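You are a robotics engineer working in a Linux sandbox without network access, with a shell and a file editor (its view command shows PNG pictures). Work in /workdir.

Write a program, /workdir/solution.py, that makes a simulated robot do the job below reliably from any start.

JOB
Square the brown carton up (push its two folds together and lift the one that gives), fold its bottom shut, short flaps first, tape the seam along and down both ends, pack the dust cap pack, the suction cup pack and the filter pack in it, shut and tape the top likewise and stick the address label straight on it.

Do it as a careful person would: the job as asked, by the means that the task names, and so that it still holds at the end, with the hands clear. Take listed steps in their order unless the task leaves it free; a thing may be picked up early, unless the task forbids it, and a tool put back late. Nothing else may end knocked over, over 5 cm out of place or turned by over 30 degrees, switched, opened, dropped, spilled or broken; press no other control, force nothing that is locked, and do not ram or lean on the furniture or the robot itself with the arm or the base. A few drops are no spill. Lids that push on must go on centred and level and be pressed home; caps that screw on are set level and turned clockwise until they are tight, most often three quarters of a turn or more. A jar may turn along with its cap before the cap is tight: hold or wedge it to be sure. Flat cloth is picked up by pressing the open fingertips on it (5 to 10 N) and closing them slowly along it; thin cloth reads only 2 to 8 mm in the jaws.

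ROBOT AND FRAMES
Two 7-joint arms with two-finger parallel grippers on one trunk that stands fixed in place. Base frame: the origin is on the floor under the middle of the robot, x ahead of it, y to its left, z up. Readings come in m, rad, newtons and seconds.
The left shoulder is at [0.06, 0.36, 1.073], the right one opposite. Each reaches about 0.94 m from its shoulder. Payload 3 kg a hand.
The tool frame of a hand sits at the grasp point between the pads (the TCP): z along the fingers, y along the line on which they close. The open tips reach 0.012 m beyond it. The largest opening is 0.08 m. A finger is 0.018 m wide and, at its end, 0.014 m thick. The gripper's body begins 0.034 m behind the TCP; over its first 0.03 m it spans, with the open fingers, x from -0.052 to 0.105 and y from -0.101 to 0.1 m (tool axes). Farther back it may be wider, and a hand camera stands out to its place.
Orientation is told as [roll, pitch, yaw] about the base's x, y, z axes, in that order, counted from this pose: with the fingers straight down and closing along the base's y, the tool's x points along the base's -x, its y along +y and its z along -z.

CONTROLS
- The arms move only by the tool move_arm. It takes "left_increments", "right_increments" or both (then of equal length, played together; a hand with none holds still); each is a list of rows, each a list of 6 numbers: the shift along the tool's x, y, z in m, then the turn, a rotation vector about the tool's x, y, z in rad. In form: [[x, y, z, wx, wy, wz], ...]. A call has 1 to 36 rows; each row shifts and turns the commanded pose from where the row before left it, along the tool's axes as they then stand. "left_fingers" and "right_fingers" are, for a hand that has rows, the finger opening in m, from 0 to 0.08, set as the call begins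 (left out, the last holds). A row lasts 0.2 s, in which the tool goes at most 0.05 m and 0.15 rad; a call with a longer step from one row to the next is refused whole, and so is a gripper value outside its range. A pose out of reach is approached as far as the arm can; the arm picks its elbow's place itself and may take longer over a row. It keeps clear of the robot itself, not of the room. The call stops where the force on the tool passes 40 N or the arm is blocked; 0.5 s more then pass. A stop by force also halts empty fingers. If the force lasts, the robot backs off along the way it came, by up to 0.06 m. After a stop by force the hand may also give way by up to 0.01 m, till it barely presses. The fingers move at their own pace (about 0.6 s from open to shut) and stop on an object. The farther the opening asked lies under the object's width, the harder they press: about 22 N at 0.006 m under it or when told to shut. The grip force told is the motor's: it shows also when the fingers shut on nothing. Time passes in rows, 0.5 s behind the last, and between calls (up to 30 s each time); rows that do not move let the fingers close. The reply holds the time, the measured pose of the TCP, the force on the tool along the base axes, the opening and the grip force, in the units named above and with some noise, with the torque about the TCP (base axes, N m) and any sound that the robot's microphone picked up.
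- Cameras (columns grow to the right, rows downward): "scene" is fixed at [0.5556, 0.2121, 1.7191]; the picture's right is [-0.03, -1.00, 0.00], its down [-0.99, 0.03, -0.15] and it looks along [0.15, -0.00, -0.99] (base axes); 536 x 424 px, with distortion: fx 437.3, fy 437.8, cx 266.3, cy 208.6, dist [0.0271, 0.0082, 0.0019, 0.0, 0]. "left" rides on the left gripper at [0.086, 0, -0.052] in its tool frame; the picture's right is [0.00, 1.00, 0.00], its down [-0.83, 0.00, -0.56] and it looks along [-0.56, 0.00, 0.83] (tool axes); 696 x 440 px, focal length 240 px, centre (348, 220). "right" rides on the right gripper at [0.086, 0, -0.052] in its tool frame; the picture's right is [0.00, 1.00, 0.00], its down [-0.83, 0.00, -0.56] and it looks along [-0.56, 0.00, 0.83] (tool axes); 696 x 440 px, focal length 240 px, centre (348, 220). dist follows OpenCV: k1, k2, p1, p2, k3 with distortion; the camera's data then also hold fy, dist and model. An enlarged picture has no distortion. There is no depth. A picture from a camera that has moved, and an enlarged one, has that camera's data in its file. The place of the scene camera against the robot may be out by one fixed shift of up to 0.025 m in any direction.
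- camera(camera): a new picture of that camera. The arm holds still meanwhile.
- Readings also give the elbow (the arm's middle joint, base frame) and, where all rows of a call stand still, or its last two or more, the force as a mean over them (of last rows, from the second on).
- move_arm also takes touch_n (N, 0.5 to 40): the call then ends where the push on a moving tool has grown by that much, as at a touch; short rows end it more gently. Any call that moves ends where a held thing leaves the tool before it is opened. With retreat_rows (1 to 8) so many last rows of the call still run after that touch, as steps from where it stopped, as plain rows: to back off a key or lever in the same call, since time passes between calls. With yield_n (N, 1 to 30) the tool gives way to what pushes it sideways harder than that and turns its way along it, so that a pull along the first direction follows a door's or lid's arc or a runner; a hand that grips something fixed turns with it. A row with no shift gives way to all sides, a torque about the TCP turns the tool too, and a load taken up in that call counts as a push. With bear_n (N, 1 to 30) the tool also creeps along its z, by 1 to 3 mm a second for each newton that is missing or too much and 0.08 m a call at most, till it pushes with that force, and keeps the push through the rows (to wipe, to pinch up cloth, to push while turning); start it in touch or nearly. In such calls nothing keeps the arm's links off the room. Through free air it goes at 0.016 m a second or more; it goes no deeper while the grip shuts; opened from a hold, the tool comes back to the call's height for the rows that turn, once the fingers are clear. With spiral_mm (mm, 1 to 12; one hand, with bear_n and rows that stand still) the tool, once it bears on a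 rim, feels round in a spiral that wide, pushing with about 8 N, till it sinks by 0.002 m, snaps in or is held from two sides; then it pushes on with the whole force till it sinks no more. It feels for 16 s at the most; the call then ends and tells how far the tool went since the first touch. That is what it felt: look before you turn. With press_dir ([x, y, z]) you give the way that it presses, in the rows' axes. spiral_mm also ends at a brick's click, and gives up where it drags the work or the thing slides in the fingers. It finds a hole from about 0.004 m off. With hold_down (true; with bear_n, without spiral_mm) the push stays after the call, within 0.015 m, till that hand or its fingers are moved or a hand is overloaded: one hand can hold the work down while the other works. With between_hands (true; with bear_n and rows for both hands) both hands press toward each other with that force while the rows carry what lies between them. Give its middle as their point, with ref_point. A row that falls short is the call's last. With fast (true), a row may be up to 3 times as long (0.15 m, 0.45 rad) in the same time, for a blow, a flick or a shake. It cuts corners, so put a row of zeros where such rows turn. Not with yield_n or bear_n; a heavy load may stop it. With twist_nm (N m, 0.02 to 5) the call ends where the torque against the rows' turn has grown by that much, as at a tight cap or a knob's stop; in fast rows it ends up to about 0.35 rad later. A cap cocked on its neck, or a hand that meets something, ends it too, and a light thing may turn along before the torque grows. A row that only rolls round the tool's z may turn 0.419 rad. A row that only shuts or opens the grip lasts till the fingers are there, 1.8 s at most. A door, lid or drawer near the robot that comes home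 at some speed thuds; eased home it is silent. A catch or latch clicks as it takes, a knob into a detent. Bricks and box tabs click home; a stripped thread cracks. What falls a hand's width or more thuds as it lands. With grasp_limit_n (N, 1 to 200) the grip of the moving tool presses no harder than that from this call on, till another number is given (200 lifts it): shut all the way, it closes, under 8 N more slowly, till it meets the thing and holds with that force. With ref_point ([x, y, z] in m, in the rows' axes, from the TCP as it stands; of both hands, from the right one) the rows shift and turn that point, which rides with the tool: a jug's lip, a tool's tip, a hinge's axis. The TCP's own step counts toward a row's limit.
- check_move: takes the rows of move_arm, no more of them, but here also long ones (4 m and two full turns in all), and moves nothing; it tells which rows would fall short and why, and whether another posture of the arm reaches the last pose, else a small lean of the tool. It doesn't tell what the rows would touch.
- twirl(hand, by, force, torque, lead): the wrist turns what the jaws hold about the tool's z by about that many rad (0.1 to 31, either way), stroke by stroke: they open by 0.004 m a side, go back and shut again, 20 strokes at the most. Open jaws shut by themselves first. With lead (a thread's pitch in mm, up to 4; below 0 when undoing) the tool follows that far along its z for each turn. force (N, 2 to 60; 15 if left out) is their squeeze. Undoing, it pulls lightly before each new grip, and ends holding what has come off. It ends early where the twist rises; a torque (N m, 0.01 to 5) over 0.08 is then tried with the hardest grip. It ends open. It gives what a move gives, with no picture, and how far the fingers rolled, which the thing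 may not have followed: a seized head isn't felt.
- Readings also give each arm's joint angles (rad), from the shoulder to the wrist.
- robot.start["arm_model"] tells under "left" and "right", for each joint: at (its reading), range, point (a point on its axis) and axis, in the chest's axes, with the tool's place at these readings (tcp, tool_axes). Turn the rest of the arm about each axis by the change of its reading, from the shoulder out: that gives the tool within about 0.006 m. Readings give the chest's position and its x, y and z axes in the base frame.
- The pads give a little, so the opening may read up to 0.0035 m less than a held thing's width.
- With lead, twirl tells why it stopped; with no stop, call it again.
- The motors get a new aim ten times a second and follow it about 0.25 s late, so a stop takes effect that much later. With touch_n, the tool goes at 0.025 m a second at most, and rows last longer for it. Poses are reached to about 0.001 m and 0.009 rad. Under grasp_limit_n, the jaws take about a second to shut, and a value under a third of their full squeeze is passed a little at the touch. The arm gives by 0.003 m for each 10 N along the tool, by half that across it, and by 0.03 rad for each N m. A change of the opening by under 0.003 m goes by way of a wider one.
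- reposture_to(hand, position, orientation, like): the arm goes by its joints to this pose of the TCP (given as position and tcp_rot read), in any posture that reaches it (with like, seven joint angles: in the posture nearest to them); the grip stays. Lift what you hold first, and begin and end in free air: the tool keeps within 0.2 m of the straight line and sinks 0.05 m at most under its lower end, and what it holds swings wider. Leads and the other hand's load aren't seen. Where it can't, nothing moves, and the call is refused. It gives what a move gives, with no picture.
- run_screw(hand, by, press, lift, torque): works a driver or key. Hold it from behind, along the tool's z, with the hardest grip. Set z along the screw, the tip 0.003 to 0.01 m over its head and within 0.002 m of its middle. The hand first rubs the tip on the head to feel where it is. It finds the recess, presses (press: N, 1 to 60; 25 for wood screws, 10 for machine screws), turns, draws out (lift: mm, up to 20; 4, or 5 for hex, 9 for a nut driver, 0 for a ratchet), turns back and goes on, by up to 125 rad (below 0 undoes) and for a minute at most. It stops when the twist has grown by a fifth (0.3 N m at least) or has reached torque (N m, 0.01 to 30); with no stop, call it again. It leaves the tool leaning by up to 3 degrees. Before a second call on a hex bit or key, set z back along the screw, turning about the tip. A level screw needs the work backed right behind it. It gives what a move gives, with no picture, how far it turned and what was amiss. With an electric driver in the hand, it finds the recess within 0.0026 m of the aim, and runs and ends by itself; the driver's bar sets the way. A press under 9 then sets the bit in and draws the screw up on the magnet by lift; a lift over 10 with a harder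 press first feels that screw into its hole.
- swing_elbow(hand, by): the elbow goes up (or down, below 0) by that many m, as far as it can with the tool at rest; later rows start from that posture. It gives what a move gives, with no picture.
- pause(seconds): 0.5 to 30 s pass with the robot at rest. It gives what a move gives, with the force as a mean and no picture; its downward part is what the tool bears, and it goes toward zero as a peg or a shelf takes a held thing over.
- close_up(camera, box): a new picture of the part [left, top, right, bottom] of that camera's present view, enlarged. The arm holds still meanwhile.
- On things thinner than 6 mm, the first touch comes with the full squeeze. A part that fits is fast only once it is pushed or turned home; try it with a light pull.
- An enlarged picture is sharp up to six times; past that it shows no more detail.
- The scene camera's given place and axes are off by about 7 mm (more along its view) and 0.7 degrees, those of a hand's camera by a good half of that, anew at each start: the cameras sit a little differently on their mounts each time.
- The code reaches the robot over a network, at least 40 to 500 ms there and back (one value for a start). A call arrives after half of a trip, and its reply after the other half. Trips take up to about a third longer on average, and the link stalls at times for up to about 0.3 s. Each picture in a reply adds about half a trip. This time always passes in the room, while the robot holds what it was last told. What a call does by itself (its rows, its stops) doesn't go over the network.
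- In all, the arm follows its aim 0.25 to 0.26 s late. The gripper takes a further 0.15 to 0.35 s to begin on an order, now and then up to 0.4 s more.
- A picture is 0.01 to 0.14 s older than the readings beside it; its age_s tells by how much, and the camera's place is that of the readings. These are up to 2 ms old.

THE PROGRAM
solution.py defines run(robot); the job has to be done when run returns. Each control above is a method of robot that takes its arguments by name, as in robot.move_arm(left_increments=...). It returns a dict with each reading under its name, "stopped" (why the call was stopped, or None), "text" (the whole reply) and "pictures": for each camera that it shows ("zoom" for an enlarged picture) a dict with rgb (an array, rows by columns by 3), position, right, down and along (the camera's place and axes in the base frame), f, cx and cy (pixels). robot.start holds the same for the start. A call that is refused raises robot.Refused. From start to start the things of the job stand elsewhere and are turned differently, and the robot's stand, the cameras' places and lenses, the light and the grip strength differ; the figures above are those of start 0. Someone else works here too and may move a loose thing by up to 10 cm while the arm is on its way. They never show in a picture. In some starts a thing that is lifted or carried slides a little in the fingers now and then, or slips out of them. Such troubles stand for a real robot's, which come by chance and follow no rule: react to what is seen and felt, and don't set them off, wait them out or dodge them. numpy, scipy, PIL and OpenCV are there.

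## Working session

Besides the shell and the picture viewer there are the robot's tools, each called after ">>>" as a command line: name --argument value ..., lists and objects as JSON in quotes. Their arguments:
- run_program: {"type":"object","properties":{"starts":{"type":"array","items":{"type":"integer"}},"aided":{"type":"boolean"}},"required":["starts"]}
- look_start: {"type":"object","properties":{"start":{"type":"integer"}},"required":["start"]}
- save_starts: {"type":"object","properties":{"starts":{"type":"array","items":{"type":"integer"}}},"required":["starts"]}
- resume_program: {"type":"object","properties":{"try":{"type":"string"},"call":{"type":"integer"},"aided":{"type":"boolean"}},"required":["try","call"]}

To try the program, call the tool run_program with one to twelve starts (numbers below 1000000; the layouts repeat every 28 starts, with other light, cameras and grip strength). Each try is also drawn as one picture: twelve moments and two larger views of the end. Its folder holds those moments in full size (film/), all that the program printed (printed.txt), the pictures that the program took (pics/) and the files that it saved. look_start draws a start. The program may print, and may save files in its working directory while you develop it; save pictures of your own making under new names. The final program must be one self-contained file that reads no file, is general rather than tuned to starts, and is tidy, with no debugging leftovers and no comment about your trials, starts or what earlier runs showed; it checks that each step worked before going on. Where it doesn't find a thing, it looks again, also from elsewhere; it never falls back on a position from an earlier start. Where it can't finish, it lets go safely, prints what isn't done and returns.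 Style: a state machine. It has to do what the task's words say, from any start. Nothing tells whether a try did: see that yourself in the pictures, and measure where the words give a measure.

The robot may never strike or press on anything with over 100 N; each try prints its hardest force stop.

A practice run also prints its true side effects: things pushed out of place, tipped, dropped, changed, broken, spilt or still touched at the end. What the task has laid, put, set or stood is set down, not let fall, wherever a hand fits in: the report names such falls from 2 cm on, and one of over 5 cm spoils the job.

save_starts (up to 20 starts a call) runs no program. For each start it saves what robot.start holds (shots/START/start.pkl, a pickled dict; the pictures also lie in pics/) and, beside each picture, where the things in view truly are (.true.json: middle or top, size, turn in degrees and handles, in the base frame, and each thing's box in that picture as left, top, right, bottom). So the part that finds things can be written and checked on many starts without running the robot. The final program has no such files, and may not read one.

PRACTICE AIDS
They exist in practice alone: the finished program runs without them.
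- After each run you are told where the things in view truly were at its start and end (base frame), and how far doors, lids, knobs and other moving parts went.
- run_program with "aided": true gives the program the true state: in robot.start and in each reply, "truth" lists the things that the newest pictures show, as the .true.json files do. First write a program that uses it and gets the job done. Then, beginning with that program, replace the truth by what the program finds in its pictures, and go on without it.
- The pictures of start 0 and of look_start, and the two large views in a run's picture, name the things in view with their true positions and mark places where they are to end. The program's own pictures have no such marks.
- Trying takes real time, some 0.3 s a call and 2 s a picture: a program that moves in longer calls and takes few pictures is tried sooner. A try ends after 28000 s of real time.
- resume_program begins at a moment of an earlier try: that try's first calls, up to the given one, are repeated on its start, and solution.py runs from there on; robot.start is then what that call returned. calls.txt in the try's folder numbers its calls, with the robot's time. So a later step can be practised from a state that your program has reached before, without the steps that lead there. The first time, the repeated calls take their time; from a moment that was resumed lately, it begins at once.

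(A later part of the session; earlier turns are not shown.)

```bash
cd /workdir; cat src/e0_job.py; cat dev/dv.py
```

```text
# ---------------------------------------------------------------- the job

WORK_YAW = 32
STEPS = ('square the carton', 'shut and tape the bottom', 'pack the three packs', 'shut and tape the top', 'stick the label on')

# The stances while the bottom or the top is being shut, and the angle at which the left long flap then starts.
End = namedtuple('End', 'open ajar shut left_angle')
BOTTOM, TOP = End(UPENDED, UPENDED_AJAR, UPENDED_SHUT, 0), End(UPRIGHT_WIDE, UPRIGHT_AJAR, UPRIGHT_SHUT, -48)

# The state in which to go on after a setback, where it is not the same again.
AFTER_SETBACK = {'square_carton': 'check_square', 'check_square': 'align_carton', 'fold_long': 'shut_again', 'tape': 'check_tape',
                 'return_gun': 'check_tape', 'take_label_off': 'stick_label', 'stick_label': 'check_label'}


class Job(Packing):
    """A state machine: each state is a method that does one step, checks it and returns the name of the next."""

    def __init__(self, robot):
        super().__init__(robot)
        self.done, self.spot, self.end, self.tapings = [], None, BOTTOM, Counter()
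        self.gun_home, self.gun_in_hand, self.gun_fell, self.gun_lies = None, False, False, None

    def run(self):
        state, visits, setbacks = 'survey', Counter(), Counter()
        while state:
            try:
                visits[state] += 1
                require(visits[state] < (30 if state in ('align_carton', 'clear_packs', 'pack') else 10), 'it gets no further')
                state = getattr(self, state)()
            except Trouble as trouble:
                print(f'{state}: {trouble}')
                setbacks[state] += 1
                going_on = setbacks[state] < 5
                recovered = self.recover(['left'] if going_on and state == 'fetch_gun' else HANDS)
                state = AFTER_SETBACK.get(state, state) if going_on and recovered else None
        if set(STEPS) - set(self.done):
            print('Not done:', ', '.join(step for step in STEPS if step not in self.done))

    def recover(self, hands):
        """Puts down what is held, lifts these hands clear and looks for a pack that was lost; tells whether that worked."""
        for _ in range(3):
            try:
                self.let_go(hands)
                if self.carried:
                    self.find_lost_pack(self.carried[0])
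                return True
            except Trouble as trouble:
                print(f'recovering: {trouble}')
        return False

    def let_go(self, hands):
        if self.gun_in_hand:
            self.call('pause', seconds=1)
            self.gun_fell = self.gap('left') < 0.012
            if not self.gun_fell:
                self.shift('left', max(0.02, 1.02 - self.point('left', ROLLER)[2]) * Z, step=0.02, slack=0.05)
                self.gun = self.put_gun_down(self.gun_home)
            self.gun_in_hand = False
        if self.carried and self.holds_pack():
            self.set_down(self.packs[self.carried[0]])
        for hand in hands:
            p, R = self.pose(hand)
            if p[2] < ABOVE_ALL - 0.01:
                back = p - 0.025 * R[:, 2]
                self.go(hand, within_reach(hand, back, R), within_reach(hand, back + 0.02 * Z, R), step=0.005, slack=0.03,
                        fingers=min(0.08, self.gap(hand) + 0.012))
        self.withdraw(*hands)
        for hand in hands:
            self.ease(hand)

    def find_lost_pack(self, name):
        if self.carton and self.packs_in_carton(name):
            self.packed[name] = self.packs.pop(name)
        else:
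            self.packs[name] = self.search_pack(name, shapes(name))
        self.carried = None

    # ------------------------------------------------------------ parts of several states

    def bring(self, spot, yaw):
        """Looks for the carton and sets it on the spot, if it is not there."""
        for _ in range(3):
            self.carton = self.find_carton(self.carton)
            goal = Carton(spot, yaw, self.carton.stance)
            if apart(self.carton, goal) < 0.02 and abs(self.carton.yaw - yaw) < 5:
                return
            low = self.carton.middle[2] < TABLE + 0.1
            self.carry(self.carton, goal, 0, (-0.03, 0.038 if low else 0))
            self.carton = goal
        raise Trouble('the carton does not stay on its spot')

    def tip(self, stance, grip=(0, 0)):
        goal = Carton(self.spot, 0, stance)
        self.carry(self.carton, goal, 90, grip)
        self.carton = goal

    def label_place(self):
        return Block(self.carton.at(-0.007, LABEL_SIDE), self.carton.yaw, (*LABEL[:2], UPRIGHT_SHUT.size[2] + 0.001))

    def packs_in_carton(self, name):
        """Whether the pack's colour shows on the carton's floor."""
        self.travel({'left': (level(self.carton.at(0, 0.12), 1.07), side_axes('left', self.carton.across, -Z, 90))}, fingers=0.08)
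        view = self.view('left')
        floor = grid((0, 0, 0), (0.09, 0.05, 0), (0.004, 0.004, 1)) @ self.carton.axes.T + self.carton.middle
        colours = sample(view.colour, view.pixels(floor))
        return np.mean(likeness(name, colours) * (colours[:, 0] > 4)) > 0.03

    # ------------------------------------------------------------ states

    def survey(self):
        self.overview(OVERVIEWS[0])
        for hand in HANDS:
            self.calibrate(hand)
        views = self.overview(OVERVIEWS[0])
        self.find_table(views)
        near, right, left = self.table
        self.spot = vec(near + 0.095, 0.19 - 0.8 * max(0, near - 0.53), 0)
        middle = vec(near + 0.22, (right + left) / 2, 0)
        self.flat = self.search('flat carton', lambda views: flat_in(views, Block(middle - 0.07 * X - 0.1 * Y, -90, FLAT), (0.15, 0.24, 60)),
                                0.14, seen=views)
        self.gun = self.search('tape gun', lambda views: gun_in(views[:1], Block(middle + 0.25 * Y, 0, GUN), (0.18, 0.27, 60)),
                               0.35, seen=views)
        self.label = self.search('label', lambda views: label_in(views[1:], Block(middle - 0.35 * Y, 0, LABEL), (0.18, 0.27, 56)),
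                                 0.3, seen=views)
        views = views[1:] + self.overview(OVERVIEWS[1])
        self.packs = {name: self.search_pack(name, [size], views) for name, size in PACKS.items()}
        return 'align_carton'

    def align_carton(self):
        """Slides the flat carton to where both hands reach its folds; packs on that way are moved first."""
        self.carton = None
        goal = Block(self.spot + vec(0.005, 0.1, 0), -90, FLAT)
        way = sliding_way(self.flat, goal, self.fixtures(), self.packs.values())
        blocking = [name for name, pack in self.packs.items() if min(place.gap_to(pack) for place in way[1:]) < 0.005]
        if blocking and self.improve(blocking, True):
            return 'align_carton'
        self.withdraw('right')
        self.flat = self.find_flat(self.flat)
        if apart(self.flat, goal) < 0.012 and abs(self.flat.yaw - goal.yaw) < 4:
            return 'clear_packs'
        if apart(self.flat, way[0]) < 0.012:
            self.drag(sliding_way(self.flat, goal, self.fixtures(), self.packs.values()))
            self.flat = self.find_flat(goal)
        return 'align_carton'

    def clear_packs(self):
        waiting = [name for name, pack in self.packs.items() if self.in_the_way(pack)]
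        if waiting:
            require(self.improve(waiting, True), f'the {waiting[0]} cannot be moved out of the way')
            return 'clear_packs'
        self.withdraw('right')
        before, self.flat = self.flat, self.find_flat(self.flat)
        return 'square_carton' if apart(before, self.flat) < 0.01 else 'align_carton'

    def square_carton(self):
        self.push_open(self.flat)
        self.bend_walls(self.flat, 132)
        return 'check_square'

    def check_square(self):
        self.carton = self.find_carton(Carton(self.flat.at(0.095), self.flat.yaw + 90, TUBE))
        require(abs(self.carton.skew) < 12, 'the carton does not stay square')
        self.done.append(STEPS[0])
        return 'upend_carton'

    def upend_carton(self):
        self.tip(UPENDED)
        return 'fold_short'

    def fold_short(self):
        self.bring(self.spot, WORK_YAW)
        self.fold_short_flaps(self.carton)
        self.cover_short_flaps(self.carton)
        return 'fold_long'

    def fold_long(self):
        self.carton = Carton(self.carton.middle, self.carton.yaw, self.end.shut)
        self.fold_long_flaps(self.carton, self.end.left_angle)
        return 'fetch_gun'

    def shut_again(self):
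        """Sets the right hand to long flaps that have sprung up part of the way; if they are upright, all is folded anew."""
        self.carton = self.find_carton(self.carton, stances=self.end[:3])
        if self.carton.stance is self.end.open:
            return 'fold_short'
        self.bring(self.spot, WORK_YAW)
        self.take_seam_posture(self.carton)
        self.go('right', *[within_reach('right', *on_long_flap('right', self.carton, 30, reach, 0.02, 50)) for reach in (0.13, FLAP)])
        return 'fold_long'

    def fetch_gun(self):
        """Brings the gun upright beside the carton, while the right hand keeps the seam shut."""
        self.shift('right', 0 * Z, hold=3, bear_n=13, press=-Z, hold_down=True)
        self.carton = self.find_carton(self.carton, ['left'])
        before, self.gun = self.gun, self.find_gun(self.gun)
        if self.gun_home is None or apart(before, self.gun) > 0.03 and not self.gun_fell:
            self.gun_home = self.gun
        self.gun_fell = False
        if np.linalg.norm(out_of_reach(self.gun)) > 0.006:
            self.gun = self.slide_gun(self.gun, out_of_reach(self.gun))
            self.gun = self.find_gun(self.gun)
        self.grip_gun(self.gun)
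        self.gun_in_hand = True
        self.raise_gun(self.gun, self.carton)
        hold = self.gun_hold()
        turned, slid = abs(hold.angle - GUN_HOLD.angle), np.linalg.norm(hold.slide)
        require(turned < 9 and slid < 0.012, 'the tape gun has slipped in the fingers')
        self.gun_lies = GUN_HOLD if turned < 1.5 and slid < 0.003 else hold
        return 'tape'

    def tape(self):
        self.tapings[self.end] += 1
        self.lay_tape(self.carton, self.gun_lies)
        return 'return_gun'

    def return_gun(self):
        self.gun = self.put_gun_down(self.gun_home)
        self.gun_in_hand = False
        if apart(self.gun, self.gun_home) > 0.02 and self.end is TOP:
            self.gun = self.find_gun(self.gun)
            self.gun = self.slide_gun(self.gun, self.gun_home.middle - self.gun.middle)
        return 'check_tape'

    def check_tape(self):
        self.carton = self.find_carton(self.carton, stances=self.end[:3])
        missing = self.missing_tape(self.carton)
        if missing and self.tapings[self.end] < 3:
            return 'shut_again'
        self.carton = Carton(self.carton.middle, self.carton.yaw, self.end.shut)
        if missing:
            print(f'No tape shows on the {missing}')
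        else:
            self.done.append(STEPS[1] if self.end is BOTTOM else STEPS[3])
        return 'turn_on_end' if self.end is BOTTOM else 'take_label_off'

    def turn_on_end(self):
        self.bring(self.spot, 0)
        self.tip(ON_END)
        return 'turn_upright'

    def turn_upright(self):
        self.carton = self.find_carton(self.carton)
        self.tip(UPRIGHT, (-0.036, 0))
        self.end = TOP
        return 'make_room'

    def make_room(self):
        self.bring(self.spot, WORK_YAW)
        self.open_left_flap(self.carton)
        self.carton = Carton(self.carton.middle, self.carton.yaw, UPRIGHT_WIDE)
        return 'pack'

    def pack(self):
        if not self.packs:
            self.done.append(STEPS[2])
            return 'fold_short'
        self.carton = self.find_carton(self.carton)
        name = next(iter(self.packs))
        grasp = self.packing_grasp(name, self.packs[name])
        if grasp is None:
            require(self.improve([name], False), f'the {name} cannot be reached')
        elif self.hover(name, 'left', grasp.aimed(self.packs[name])):
            self.lift(name, grasp)
            _, along, roll = PLACES[name]
            below = self.packed['suction cup pack'].size[2] if name == 'filter pack' else 0
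            self.lower_into(self.carton, along, roll, TABLE + 0.009 + below + self.packs[name].size[2] + 0.0003 * roll)
            require(self.packs_in_carton(name), f'the {name} does not show in the carton')
            self.packed[name], self.carried = self.packs.pop(name), None
        return 'pack'

    def take_label_off(self):
        hand = np.vstack([hand_points(label_grasp(self.label, back), 0.056) for back in (0, 0.04)])
        spots = [self.spot + shift * Y for shift in np.arange(0, 0.1, 0.02)]
        self.bring(max(spots, key=lambda spot: min(0.025, Carton(spot, WORK_YAW, UPRIGHT_SHUT).hull.distance(hand))), WORK_YAW)
        self.withdraw('left')
        self.label = self.find_label(self.label)
        self.take_label(self.label)
        return 'stick_label'

    def stick_label(self):
        self.grip('right', 0.0)
        hold = self.label_hold(self.carton)
        if hold is None:
            return 'take_label_off'
        self.lay_label(self.carton, hold)
        return 'check_label'

    def check_label(self):
        self.carton = self.find_carton(self.carton)
        label, contrast = label_in(self.look_at(self.carton), self.label_place(), (0.06, 0.04, 24))
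        if contrast < 0.14:
            return 'stick_label'
        self.withdraw('right')
        self.press_label(label)
        self.carton = self.find_carton(self.carton)
        label, contrast = label_in(self.look_at(self.carton), label, (0.02, 0.02, 8))
        require(contrast > 0.18, 'the label has come off')
        if abs(label.yaw - self.carton.yaw) < 5:
            self.done.append(STEPS[4])
        return 'finish'

    def finish(self):
        self.withdraw(*HANDS)
        return None


def run(robot):
    Job(robot).run()
import sys, glob, pickle, time, os, inspect, traceback
sys.path.insert(0,'/workdir/dev')
for _f in sorted(glob.glob('/workdir/src/[a-y]*.py')): exec(compile(open(_f).read(),_f,'exec'))
np.set_printoptions(precision=3, suppress=True, linewidth=200)
def true_carton(b):
    T=b.truth; g=lambda *ks: next((np.array(T[k]['centre']) for k in ks if k in T),None)
    f,k,l,r=g('brown carton'),g('brown carton back wall'),g('brown carton left wall'),g('brown carton right wall')
    if abs(l[2]-r[2])<.1: return (l+r)/2,wrap(bearing(l-r),0,180)
    return (f+k+l+r)/4,wrap(bearing(f-k)-90,0,180)
def err(b,t,period=360): return np.r_[(b.middle-t.middle)[:2]*1000,wrap(b.yaw-t.yaw,0,period)]
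class Stop(Exception): pass
class Stub:
    def true_flat(s):
        t=s.truth['brown carton inside']; e=heading(t['yaw']); return Block(vec(*t['top'])+0.042*np.cross(Z,e)+0.075*e,t['yaw'],FLAT)
    def true_label(s):
        t=s.truth['address label']; return Block(t['centre'],t['yaw']+90,LABEL)
    def true_pack(s,name):
        t=s.truth.get(name,dict(centre=(0,0),yaw=0)); return Block(t['centre'],t['yaw'],PACKS[name])
    def true_gun(s):
        t=s.truth.get('red tape gun',dict(centre=(0,0),yaw=0)); return Block(t['centre'],t['yaw'],GUN)
SKIP=('_play','call','move','go','shift','shift_both','<lambda>','wrapped','<genexpr>','<listcomp>','run','play','<module>','view','w')
class Dev(Job,Stub):
    "logs every call and every fit; truth is used for the log only"
    until=None; cap=620
    def __init__(s, robot):
        super().__init__(robot); s.truth={}; s.n=0; s.note(robot.start); s.ang=''; s.t0=time.time(); s.ref=None
        G=globals()
        for fn in ('flat_in','gun_in','label_in','carton_in','pack_in','handle_in','mount_error','hold_in','tape_shows'):
            G.setdefault('_'+fn,G[fn]); G[fn]=s.logged(fn,G['_'+fn])
        for st in [k for k,v in Job.__dict__.items() if inspect.isfunction(v) and v.__code__.co_argcount==1 and k not in('run','__init__','label_place')]: setattr(s,st,s.state(st))
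    def state(s,st):
        f=getattr(s,st)
        def w():
            if st==s.until: raise Stop()
            print('== #%d %s t=%d real=%d'%(s.n,st,s.reply['time_s'],time.time()-s.t0))
            try: return f()
            except Trouble as e:
                print('TROUBLE #%d'%s.n,st,e); s.troubles.append('#%d %s: %s'%(s.n,st,str(e)[:50])); raise
        return w
    def logged(s,fn,f):
        def w(*a,**k):
            t0=time.process_time(); r=f(*a,**k); dt=time.process_time()-t0
            try:
                if fn=='mount_error': print('FIT',fn,r)
                elif fn=='tape_shows': s.tapes=getattr(s,'tapes','')+'.#'[bool(r)]
                elif fn in('handle_in','hold_in'):
                    h=r if fn=='handle_in' else r[0]; print('FIT #%d'%s.n,fn,h and (h.slide*1000).round(1),h and round(h.angle,1),'' if fn=='handle_in' else round(r[1],2),end=' ')
                    hand='left' if fn=='handle_in' else 'right'; g=s.truth['red tape gun' if hand=='left' else 'address label']; p,R=s.pose(hand); c=R.T@(g['centre']-p)
                    if hand=='left': d=R.T@(g['handles'][0]-p)-c; sig=-math.degrees(math.atan2(d[2],d[0])); print('true',((c-rot(Y,sig)@vec(-.037,.019,.004))*1000).round(1),round(sig,1))
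                    else: print('true',c,g['yaw'])
                else:
                    b=r[0]; print('FIT #%d'%s.n,fn,a[1] if fn=='pack_in' else '',len(a[0]),b.middle[:2],round(b.yaw,1),np.round(r[1:],2),'cpu %.1f'%dt,end=' ')
                    if fn!='pack_in': print('guess',err(b,a[1]).round(0),end=' ')
                    if fn=='carton_in': print(b.stance.top,b.size[2],'skew',round(b.skew,1),end=' ')
                    t={'flat_in':s.true_flat,'gun_in':s.true_gun,'label_in':s.true_label,'pack_in':lambda:s.true_pack(a[1]),'carton_in':lambda:Carton(*true_carton(s),b.stance)}[fn]()
                    print('err',err(b,t,180).round(1))
            except Exception: print()
            return r
        return w
    def note(s,r):
        for t in r.get('truth',[]) or []: s.truth[t['name']]=t
    def where(s): return '>'.join([f.function for f in inspect.stack(0) if f.function not in SKIP and '/src/' in f.filename][:3][::-1])
    def call(s,name,**kw):
        if s.n>s.cap: raise Stop()
        s.n+=1; r=super().call(name,**kw); s.note(r); o=['#%d'%s.n,s.where()]
        if name!='move_arm': o.append(name)
        o+=[f'{k[:5]}={kw[k]:.3g}' for k in ('bear_n','touch_n') if k in kw]
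        for h in HANDS:
            if h+'_increments' in kw or abs(s.force(h)).max()>2.5:
                p,F,C=s.pose(h)[0],vec(*s.reply.get(h+'_mean force',s.force(h))),s.carton
                if h=='left' and s.gun_in_hand: p=s.point(h,GUN_HOLD.point(ROLLER)); F=F+4.3*Z
                if C: p,F=(p-C.middle)@C.axes,F@C.axes
                o.append(h[0].upper()+'(%d %d %d) F(%.1f %.1f %.1f) g%.1f'%(*(p*1000).round(),*F,s.gap(h)*1000))
                if h=='left' and s.gun_in_hand: o.append('T%.2f'%np.dot(s.reply['left_wrist_torque'],C.across))
        if r['stopped'] and 'as was asked' not in r['stopped']: o.append('STOP '+r['stopped'][:70])
        for l in r['text'].split('\n'):
            if 'out of reach' in l: o.append('REACH '+l[l.find('('):][:100])
            if 'heard' in l: o.append(l[:60])
        q=[(h[0],*np.round(s.reply[h+'_joint angles'],2).tolist(),round(s.reply[h+'_elbow'][2],2)) for h in HANDS]
        with open('joints.txt','a') as f: print('#%d'%s.n,o[1],*q[0],*q[1],file=f)
        a=s.angles()
        if a!=s.ang: o.append('{'+a+'}'); s.ang=a
        print(*o); return r
    def angles(s): return ' '.join('%s=%s'%(''.join(w[0] for w in n.split()[2:]),round(t['now'])) for n,t in sorted(s.truth.items()) if 'now' in t and ('flap' in n or 'left' in n) and abs(t['now'])>1.5)
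    def view(s,hand,*a):
        v=super().view(hand,*a)
        pickle.dump(dict(hand=hand,where=s.where(),jpg=cv2.imencode('.png',v.rgb)[1],position=v.position,axes=v.axes,focal=v.focal,centre=v.centre,open=np.packbits(v.open>0),wood=s.wood[hand],truth=dict(s.truth),poses={h:s.pose(h) for h in HANDS},gaps={h:s.gap(h) for h in HANDS},carton=s.carton,gun=s.gun,label=s.label,packs=dict(s.packs),flat=s.flat,table=s.table),open('v%03d.pkl'%s.n,'wb'))
        return v
    def play(s,until=None):
        s.until=until; s.troubles=[]; out=sys.stdout; sys.stdout=open('log.txt','a',1); crash=''
        try: s.run()
        except Stop: pass
        except Exception: traceback.print_exc(file=sys.stdout); crash='CRASH'
        print('calls',s.n,'real',round(time.time()-s.t0),getattr(s,'tapes','')); sys.stdout=out; print(crash,'done',len(s.done),'calls',s.n,getattr(s,'tapes',''),*s.troubles[:8],sep='; ')
```

```bash
cd /workdir; cat /tmp/p.sh; cat dev/dm.py; cat dev/s1.py; grep -n "take_label_off" runs/084_start37/log.txt | head; 
```

```text
#!/bin/bash
# run start from to width
awk -v a=$3 -v b=$4 '{n=substr($1,2)+0} /^#/ && n>=a && n<=b || /^(FIT|==|TROUBLE)/ && m>=a && m<=b; /^#/{m=n}' /workdir/runs/$1_start$2/log.txt | sed -e 's/>_play//; s/^\(#[0-9]* \)[a-z_<>]*>\([a-z_]*>[a-z_]*\)/\1\2/' | cut -c1-${5:-190}
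from dv import *
import json, warnings; warnings.simplefilter('ignore')
def mkview(d): return View(d['rgb'],d['position'],d['axes'],d['focal'],d['centre'])
def picview(p): return View(p['rgb'],vec(*p['position']),np.column_stack([p[k] for k in('right','down','along')]),p['f'],vec(p['cx'],p['cy']))
def load(f):
    d=pickle.load(open(f,'rb')); d['views']={k:mkview(v) for k,v in d['views'].items()}; d['f']=f; d['what']=d.get('name'); d['run']=f.split('/')[-2]; d['k']=int(d['run'].split('start')[1]); d['name']=d['run'].replace('_start','s')+'/'+f.split('/')[-1][1:4]; return d
def dumps(tag,pat='0[7-9]*'): return [load(f) for f in sorted(glob.glob('/workdir/runs/%s/d???_%s.pkl'%(pat,tag)))]
def sheet(ims,cols,w,names=None,out='/workdir/view/a.png'):
    L=[]
    for i,im in enumerate(ims):
        im=np.ascontiguousarray(np.clip(im,0,255).astype(np.uint8)); 
        if im.ndim==2: im=np.dstack([im]*3)
        im=cv2.resize(im,(w,int(im.shape[0]*w/im.shape[1])),interpolation=cv2.INTER_AREA)
        if names: cv2.putText(im,names[i],(4,14),0,0.45,(255,255,0),1)
        L.append(im)
    rows=[]
    for i in range(0,len(L),cols):
        r=L[i:i+cols]; h=max(x.shape[0] for x in r)
        rows.append(np.hstack([np.pad(x,((0,h-x.shape[0]),(0,0),(0,0))) for x in r]+[np.zeros((h,w,3),np.uint8)]*(cols-len(r))))
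    cv2.imwrite(out,np.vstack(rows)[:,:,::-1])
def draw(v,E,im=None,col=(0,255,0),gamma=1):
    im=(255*(v.rgb/255.)**gamma).astype(np.uint8) if im is None else im
    for e in E:
        s=v.position-e[0]
        if max(e[3]@s,e[4]@s)>0: cv2.line(im,*[tuple(np.clip(v.pixels(q)*16,-1e5,1e5).round().astype(int).tolist()) for q in e[:2]],col,1,cv2.LINE_AA,4)
    return im
def shots(ks=range(36)):
    for k in ks:
        st=pickle.load(open('/workdir/shots/%d/start.pkl'%k,'rb')); T={}
        for c in ('scene','left','right'):
            j=json.load(open('/workdir/shots/%d/pics/000_%s.true.json'%(k,c)))
            for t in (j if isinstance(j,list) else j.get('things',j.get('truth'))): T[t['name']]=t
        poses={h:(vec(*st[h+'_position']),Rotation.from_euler('xyz',st[h+'_tcp_rot']).as_matrix()@FINGERS_DOWN) for h in HANDS}
        yield dict(name='sh%d'%k,truth=T,poses=poses,views={h:picview(st['pictures'][h]) for h in HANDS},start=st,k=k)
CAL=pickle.load(open('/workdir/dev/cal.pkl','rb'))
def cal(d,key,h=None):
    h=h or key; v=d['views'][key]
    if d['run']>'080': return v
    e=CAL[d['k'],h]; R=v.axes@CAMERA_AXES.T
    return View(v.rgb,v.position+R@(e[:3]-BIAS),v.axes@rot(Z,e[3]),v.focal,v.centre)
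BIAS=vec(0,0,0)
class Tr(Stub):
    def __init__(s,d): s.truth=d['truth']; s.packs={}
def ortho(v,b,z,ha,hb,res=.0005):
    A,B=np.meshgrid(np.arange(-ha,ha,res),np.arange(hb,-hb,-res))
    return sample(v.rgb.astype(np.float32),v.pixels(level(b.middle,z)+A[...,None]*b.along+B[...,None]*b.across))
def ticks(im,ha,hb,res=.0005,step=.02):
    im=np.ascontiguousarray(np.clip(im,0,255).astype(np.uint8))
    for a in np.arange(-.2,.21,step):
        x,y=int(round((a+ha)/res)),int(round((hb-a)/res))
        cv2.putText(im,'%d'%round(a*1000),(x-8,10),0,.3,(0,0,255),1); cv2.putText(im,'%d'%round(a*1000),(0,y+3),0,.3,(0,0,255),1)
        for b in np.arange(-.2,.21,step): cv2.circle(im,(x,int(round((hb-b)/res))),1,(0,255,0),-1)
    return im
def prep(d,key,h=None,wood=vec(0,.26,.4)):
    h=h or key; v=cal(d,key,h); v.colour=v.colour-wood.astype(np.float32); p,R=d['poses'][h]; g=d['gaps'][h]
    for s in (-1,1): v.hide(p+np.array([(x,s*(g/2+y),z) for x in (-.013,.013) for y,z in ((-.002,.014),(.017,.014),(-.002,-.008),(.04,-.034),(.01,-.034))])@R.T)
    o=[x for x in HANDS if x!=h][0]; P=hand_points(d['poses'][o],d['gaps'][o])
    for part in (P[:len(BODY)],P[len(BODY):]):
        part=part[(part-v.position)@v.axes[:,2]>.03]
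        if len(part)>2: v.hide(part)
    return v
def stance(d):
    g=d['guess'].stance
    if isinstance(g,Stance): return g
    n=int(d['name'][-3:]); L=[s for s in (TUBE,UPENDED,UPENDED_SHUT,ON_END,UPRIGHT,UPRIGHT_SHUT) if s[:3]==g]
    return UPRIGHT_WIDE if L[0] is UPRIGHT and n>250 else L[0]

def vw(run,n):
    f=glob.glob('/workdir/runs/%s/v%03d.pkl'%(run.replace('s','_start'),n))[0]; d=pickle.load(open(f,'rb'))
    v=View(cv2.imdecode(d['jpg'],1),d['position'],d['axes'],d['focal'],d['centre']); v.colour-=d['wood']; v.open=np.unpackbits(d['open']).reshape(440,696).astype(np.float32); v.d=d; v.name='%s/%d'%(run,n); return v
def vws(pat,where):
    out=[]
    for f in sorted(glob.glob('/workdir/runs/%s/log.txt'%pat)):
        for l in open(f):
            w=l.split()
            if len(w)>2 and w[2]=='camera' and re.search(where,w[1]): out.append(vw(f.split('/')[-2].replace('_start','s'),int(w[0][1:])))
    return out
import sys; sys.path.insert(0,'/workdir/dev')
from dm import *
vs=[vw(*a.split('/')[:1],int(a.split('/')[1])) for a in sys.argv[3:]]
sheet([v.rgb for v in vs],int(sys.argv[1]),int(sys.argv[2]),[v.name for v in vs])
517:== #438 take_label_off t=1090 real=1581
547:TROUBLE #458 take_label_off the label is not to be seen clearly
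548:take_label_off: the label is not to be seen clearly
561:== #468 take_label_off t=1169 real=1674
591:TROUBLE #488 take_label_off the label is not to be seen clearly
592:take_label_off: the label is not to be seen clearly
605:== #498 take_label_off t=1246 real=1771
635:TROUBLE #518 take_label_off the label is not to be seen clearly
636:take_label_off: the label is not to be seen clearly
649:== #528 take_label_off t=1322 real=1863
```

```bash
cd /workdir; awk '/take_label_off t=/{f=1} f' runs/084_start37/log.txt | cut -c1-200 | head -50; grep -h "label_in" runs/084_*/log.txt | grep -v "^$" | cut -c1-150 | awk '{print}' | head -70
```

```text
== #438 take_label_off t=1090 real=1581
#439 look_at>travel>_play L(0 122 210) F(0.3 1.0 0.1) g80.0 R(-7 -121 209) F(0.6 0.7 -0.5) g80.0
#440 find_carton>track>look_at camera
#441 find_carton>track>look_at camera
FIT #441 carton_in  2 [0.627 0.199] 31.4 [0.21] cpu 2.2 guess [-1.  1.  0.] shut 0.101 skew -3.0 err [2.8 0.2 0.1]
#442 withdraw>travel>_play L(95 364 309) F(-0.4 -0.1 0.1) g80.0
#443 look>travel>_play R(37 -273 102) F(0.2 0.2 -0.3) g56.1
#444 find_label>track>look camera
FIT #444 label_in  1 [ 0.888 -0.02 ] -5.0 [0.25] cpu 0.4 guess [5. 3. 0.] err [ 0.4  0.  -0. ]
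#445 overview>travel>_play R(-110 -132 290) F(0.0 0.2 0.0) g79.7
#446 track>search>overview camera
FIT #446 label_in  1 [ 0.884 -0.023] -5.1 [0.31] cpu 0.5 guess [-0. -0.  0.] err [-4.5 -2.9 -0.1]
#447 look>travel>_play R(37 -275 102) F(0.3 0.9 1.0) g55.6
#448 find_label>track>look camera
FIT #448 label_in  1 [ 0.889 -0.02 ] -4.7 [0.23] cpu 0.4 guess [6. 3. 0.] err [ 1.  -0.2  0.3]
#449 overview>travel>_play R(-112 -129 288) F(-1.5 0.6 -0.4) g79.9
#450 track>search>overview camera
FIT #450 label_in  1 [ 0.884 -0.023] -5.2 [0.31] cpu 0.5 guess [ 0. -0. -0.] err [-4.5 -3.  -0.2]
#451 look>travel>_play R(38 -275 102) F(0.1 0.7 -0.2) g56.1
#452 find_label>track>look camera
FIT #452 label_in  1 [ 0.889 -0.02 ] -5.0 [0.25] cpu 0.4 guess [5. 3. 0.] err [ 0.8 -0.4  0. ]
#453 overview>travel>_play R(-111 -129 288) F(-0.5 0.4 -1.0) g79.9
#454 track>search>overview camera
FIT #454 label_in  1 [ 0.884 -0.023] -6.1 [0.32] cpu 0.4 guess [ 0.  0. -1.] err [-4.3 -2.8 -1.1]
#455 look>travel>_play R(39 -272 102) F(-0.3 0.4 -0.3) g56.0
#456 find_label>track>look camera
FIT #456 label_in  1 [ 0.889 -0.02 ] -4.7 [0.23] cpu 0.3 guess [6. 3. 1.] err [ 1.3 -0.   0.3]
#457 overview>travel>_play R(-112 -130 289) F(-0.1 -0.1 -0.8) g79.8
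#458 track>search>overview camera
FIT #458 label_in  1 [ 0.883 -0.023] -5.5 [0.31] cpu 0.5 guess [-0.  0.  1.] err [-4.6 -2.8 -0.5]
TROUBLE #458 take_label_off the label is not to be seen clearly
take_label_off: the label is not to be seen clearly
#459 withdraw>travel>_play L(97 363 310) F(-1.2 -0.4 -0.1) g80.0 R(-462 -420 310) F(0.1 0.1 -0.9) g79.8
#460 let_go>ease>_play L(97 363 310) F(-0.2 0.1 0.1) g80.0
#461 let_go>ease>reposture reposture_to
#462 let_go>ease>_play R(-462 -420 310) F(-0.2 -0.1 0.1) g79.8
#463 let_go>ease>reposture reposture_to
== #463 stick_label t=1155 real=1652
#464 stick_label>grip>_play R(-463 -419 310) F(0.2 0.2 0.0) g0.0
#465 label_hold>travel>_play R(-73 -28 173) F(-0.3 0.2 0.2) g0.0
#466 label_hold>travel>_play L(70 -28 251) F(-0.4 -0.9 -0.2) g80.0
#467 stick_label>label_hold camera
FIT #467 hold_in [10.3  0.  10.3] 6.0 0.16 true [0.294 0.039 0.232] -95.0
#468 stick_label>label_hold>_play L(71 73 251) F(-0.5 -0.1 0.8) g80.0
== #468 take_label_off t=1169 real=1674
#469 look_at>travel>_play L(-1 119 211) F(0.1 -0.1 1.3) g80.0 R(-6 -121 210) F(-0.2 0.7 1.7) g79.9
#470 find_carton>track>look_at camera
#471 find_carton>track>look_at camera
FIT #471 carton_in  2 [0.628 0.198] 31.2 [0.21] cpu 2.4 guess [ 1. -1. -0.] shut 0.101 skew -2.7 err [ 3.3 -1.  -0.1]
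#472 withdraw>travel>_play L(95 366 310) F(-0.4 0.1 -0.4) g80.0
FIT #10 label_in  1 [0.84  0.001] 7.1 [0.4] cpu 0.8 guess [ 89. -46.   7.] err [-0.9  2.1  0.1]
FIT #461 label_in  1 [ 0.841 -0.003] 7.1 [0.42] cpu 0.4 guess [ 1. -4.  0.] err [-0.4 -1.8  0.1]
FIT #485 label_in  2 [0.622 0.169] 32.8 [0.25] cpu 0.4 guess [-7. -3. -0.] err [-1.3  1.5 -0.2]
FIT #499 label_in  2 [0.622 0.168] 33.1 [0.25] cpu 0.4 guess [ 0. -0.  0.] err [-2.3  1.1  0.1]
FIT #10 label_in  1 [ 0.861 -0.023] 18.8 [0.5] cpu 0.8 guess [114. -68.  19.] err [-5.1 -3.7 -0.2]
FIT #424 label_in  1 [ 0.865 -0.021] 18.9 [0.48] cpu 0.4 guess [4. 2. 0.] err [-1.  -1.7 -0.1]
FIT #448 label_in  2 [0.629 0.172] 30.5 [0.3] cpu 0.4 guess [-3. -4.  0.] err [ 0.6 -1.9 -0.5]
FIT #462 label_in  2 [0.629 0.172] 30.5 [0.28] cpu 0.4 guess [0. 0. 0.] err [ 0.6 -1.9 -0.5]
FIT #10 label_in  1 [0.833 0.048] -2.6 [0.44] cpu 0.7 guess [84.  1. -3.] err [-4.4 -0.4  0.4]
FIT #470 label_in  1 [0.837 0.046] -2.5 [0.42] cpu 0.6 guess [ 4. -1.  0.] err [-0.2 -1.7  0.5]
FIT #494 label_in  2 [0.627 0.201] 30.2 [0.24] cpu 0.3 guess [-6.  1. -2.] err [-1.6  3.4  0.2]
FIT #508 label_in  2 [0.628 0.201] 30.3 [0.24] cpu 0.3 guess [ 0. -0.  0.] err [-1.4  3.   0.3]
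FIT #10 label_in  1 [ 0.884 -0.023] -6.0 [0.3] cpu 0.8 guess [134. -68.  -6.] err [-4.5 -2.8 -1. ]
FIT #13 label_in  1 [ 0.884 -0.023] -5.2 [0.3] cpu 0.9 guess [135. -68.  -5.] err [-4.1 -2.7 -0.2]
FIT #444 label_in  1 [ 0.888 -0.02 ] -5.0 [0.25] cpu 0.4 guess [5. 3. 0.] err [ 0.4  0.  -0. ]
FIT #446 label_in  1 [ 0.884 -0.023] -5.1 [0.31] cpu 0.5 guess [-0. -0.  0.] err [-4.5 -2.9 -0.1]
FIT #448 label_in  1 [ 0.889 -0.02 ] -4.7 [0.23] cpu 0.4 guess [6. 3. 0.] err [ 1.  -0.2  0.3]
FIT #450 label_in  1 [ 0.884 -0.023] -5.2 [0.31] cpu 0.5 guess [ 0. -0. -0.] err [-4.5 -3.  -0.2]
FIT #452 label_in  1 [ 0.889 -0.02 ] -5.0 [0.25] cpu 0.4 guess [5. 3. 0.] err [ 0.8 -0.4  0. ]
FIT #454 label_in  1 [ 0.884 -0.023] -6.1 [0.32] cpu 0.4 guess [ 0.  0. -1.] err [-4.3 -2.8 -1.1]
FIT #456 label_in  1 [ 0.889 -0.02 ] -4.7 [0.23] cpu 0.3 guess [6. 3. 1.] err [ 1.3 -0.   0.3]
FIT #458 label_in  1 [ 0.883 -0.023] -5.5 [0.31] cpu 0.5 guess [-0.  0.  1.] err [-4.6 -2.8 -0.5]
FIT #474 label_in  1 [ 0.889 -0.021] -4.7 [0.26] cpu 0.4 guess [5. 2. 0.] err [ 0.7 -1.1  0.3]
FIT #476 label_in  1 [ 0.884 -0.023] -5.7 [0.32] cpu 0.6 guess [ 0.  0. -0.] err [-3.9 -2.7 -0.7]
FIT #478 label_in  1 [ 0.889 -0.021] -5.2 [0.23] cpu 0.3 guess [5. 2. 1.] err [ 1.1 -0.9 -0.2]
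FIT #480 label_in  1 [ 0.883 -0.023] -4.9 [0.28] cpu 0.7 guess [-1. -0.  1.] err [-5.  -2.8  0.1]
FIT #482 label_in  1 [ 0.889 -0.021] -4.7 [0.25] cpu 0.4 guess [6. 2. 0.] err [ 0.7 -0.9  0.3]
FIT #484 label_in  1 [ 0.884 -0.023] -5.5 [0.32] cpu 0.8 guess [ 1. -0. -1.] err [-4.3 -3.1 -0.5]
FIT #486 label_in  1 [ 0.889 -0.02 ] -4.6 [0.24] cpu 0.5 guess [5. 3. 1.] err [ 0.7 -0.5  0.4]
FIT #488 label_in  1 [ 0.884 -0.023] -5.4 [0.28] cpu 0.6 guess [0. 0. 0.] err [-4.3 -2.9 -0.4]
FIT #504 label_in  1 [ 0.889 -0.021] -5.0 [0.25] cpu 0.4 guess [5. 2. 0.] err [ 0.8 -1.1  0. ]
FIT #506 label_in  1 [ 0.884 -0.022] -5.0 [0.29] cpu 0.5 guess [-0.  0.  0.] err [-4.4 -2.5 -0. ]
FIT #508 label_in  1 [ 0.889 -0.021] -4.9 [0.23] cpu 0.3 guess [5. 1. 0.] err [ 0.7 -1.2  0.1]
FIT #510 label_in  1 [ 0.883 -0.023] -5.6 [0.31] cpu 0.5 guess [-0. -1. -1.] err [-4.7 -3.1 -0.6]
FIT #512 label_in  1 [ 0.889 -0.021] -4.8 [0.26] cpu 0.4 guess [6. 2. 1.] err [ 1.2 -0.7  0.2]
FIT #514 label_in  1 [ 0.883 -0.023] -5.8 [0.31] cpu 0.6 guess [-0.  1. -0.] err [-4.9 -2.6 -0.8]
FIT #516 label_in  1 [ 0.888 -0.021] -4.8 [0.24] cpu 0.4 guess [5. 1. 1.] err [ 0.2 -1.2  0.2]
FIT #518 label_in  1 [ 0.884 -0.023] -5.9 [0.29] cpu 0.5 guess [ 0. -0. -0.] err [-4.5 -2.9 -0.9]
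FIT #534 label_in  1 [ 0.888 -0.021] -5.0 [0.26] cpu 0.4 guess [4. 2. 0.] err [-0.1 -1.1  0. ]
FIT #536 label_in  1 [ 0.883 -0.023] -5.1 [0.28] cpu 0.5 guess [-1.  0.  0.] err [-5.3 -2.7 -0.1]
FIT #538 label_in  1 [ 0.889 -0.02 ] -4.5 [0.24] cpu 0.3 guess [6. 2. 1.] err [ 0.7 -0.4  0.5]
FIT #540 label_in  1 [ 0.884 -0.023] -5.6 [0.3] cpu 0.6 guess [ 1.  0. -0.] err [-4.2 -2.7 -0.6]
FIT #542 label_in  1 [ 0.889 -0.021] -4.9 [0.23] cpu 0.4 guess [5. 2. 1.] err [ 0.9 -1.   0.1]
FIT #544 label_in  1 [ 0.883 -0.023] -5.7 [0.29] cpu 0.6 guess [-1.  0. -0.] err [-5.  -2.7 -0.7]
FIT #546 label_in  1 [ 0.889 -0.021] -5.1 [0.25] cpu 0.4 guess [6. 2. 1.] err [ 1.2 -0.8 -0.1]
FIT #548 label_in  1 [ 0.883 -0.022] -5.1 [0.32] cpu 0.6 guess [1. 0. 1.] err [-4.5 -2.5 -0.1]
FIT #564 label_in  1 [ 0.889 -0.021] -4.7 [0.27] cpu 0.5 guess [5. 2. 1.] err [ 0.5 -1.   0.3]
FIT #566 label_in  1 [ 0.882 -0.022] -5.9 [0.28] cpu 0.6 guess [-1.  0. -1.] err [-5.5 -2.5 -0.9]
FIT #568 label_in  1 [ 0.889 -0.021] -4.8 [0.24] cpu 0.5 guess [6. 2. 1.] err [ 0.9 -0.9  0.2]
FIT #570 label_in  1 [ 0.883 -0.023] -4.8 [0.31] cpu 0.6 guess [ 1. -0.  1.] err [-4.7 -2.8  0.2]
FIT #572 label_in  1 [ 0.889 -0.02 ] -4.7 [0.25] cpu 0.5 guess [5. 3. 0.] err [0.5 0.  0.3]
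FIT #574 label_in  1 [ 0.884 -0.023] -5.4 [0.3] cpu 0.5 guess [ 1.  0. -1.] err [-4.1 -2.8 -0.4]
FIT #576 label_in  1 [ 0.888 -0.02 ] -4.8 [0.25] cpu 0.5 guess [4. 3. 1.] err [0.3 0.1 0.2]
FIT #578 label_in  1 [ 0.883 -0.024] -5.9 [0.31] cpu 0.6 guess [-1. -1. -1.] err [-5.2 -3.5 -0.9]
FIT #10 label_in  1 [ 0.851 -0.005] 0.7 [0.46] cpu 0.8 guess [102. -54.   1.] err [-3.7  0.2  0.7]
FIT #452 label_in  1 [ 0.856 -0.004] -0.1 [0.41] cpu 0.4 guess [ 5.  1. -1.] err [ 1.3  0.8 -0.1]
FIT #476 label_in  2 [0.635 0.173] 33.1 [0.23] cpu 0.4 guess [-1.  0.  1.] err [1.6 0.  0.1]
FIT #490 label_in  2 [0.635 0.173] 33.2 [0.23] cpu 0.5 guess [ 0. -0.  0.] err [1.7 0.  0.2]
FIT #10 label_in  1 [ 0.855 -0.006] -0.2 [0.43] cpu 0.7 guess [105. -52.  -0.] err [ 0.1 -0.8 -0.2]
FIT #521 label_in  1 [ 0.855 -0.003] 0.2 [0.36] cpu 0.4 guess [0. 2. 0.] err [0.3 1.6 0.2]
FIT #545 label_in  2 [0.626 0.175] 33.7 [0.32] cpu 0.4 guess [-3. -2.  1.] err [0.2 1.5 0.7]
FIT #559 label_in  2 [0.626 0.174] 33.9 [0.33] cpu 0.4 guess [ 0. -0.  0.] err [-0.6  1.3  0.9]
FIT #10 label_in  1 [0.898 0.045] 20.4 [0.54] cpu 0.7 guess [100. -52.  20.] err [ 0.3 -1.5 -0.6]
FIT #10 label_in  1 [0.91  0.063] 5.8 [0.47] cpu 0.8 guess [109. -36.   6.] err [-2.1  0.5  0.8]
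FIT #503 label_in  1 [0.913 0.062] 5.2 [0.43] cpu 0.4 guess [ 3. -1. -1.] err [ 0.9 -0.4  0.2]
FIT #527 label_in  2 [0.681 0.163] 32.9 [0.22] cpu 0.4 guess [-4.  0.  1.] err [-0.1  0.   0.9]
FIT #541 label_in  2 [0.681 0.162] 32.6 [0.22] cpu 0.4 guess [ 0. -1. -0.] err [ 0.1 -0.7  0.6]
```

```bash
cd /workdir; python3 dev/s1.py 2 696 084s37/444 084s37/446 084s0/461 084s46/521
```

```text
(no output)
```

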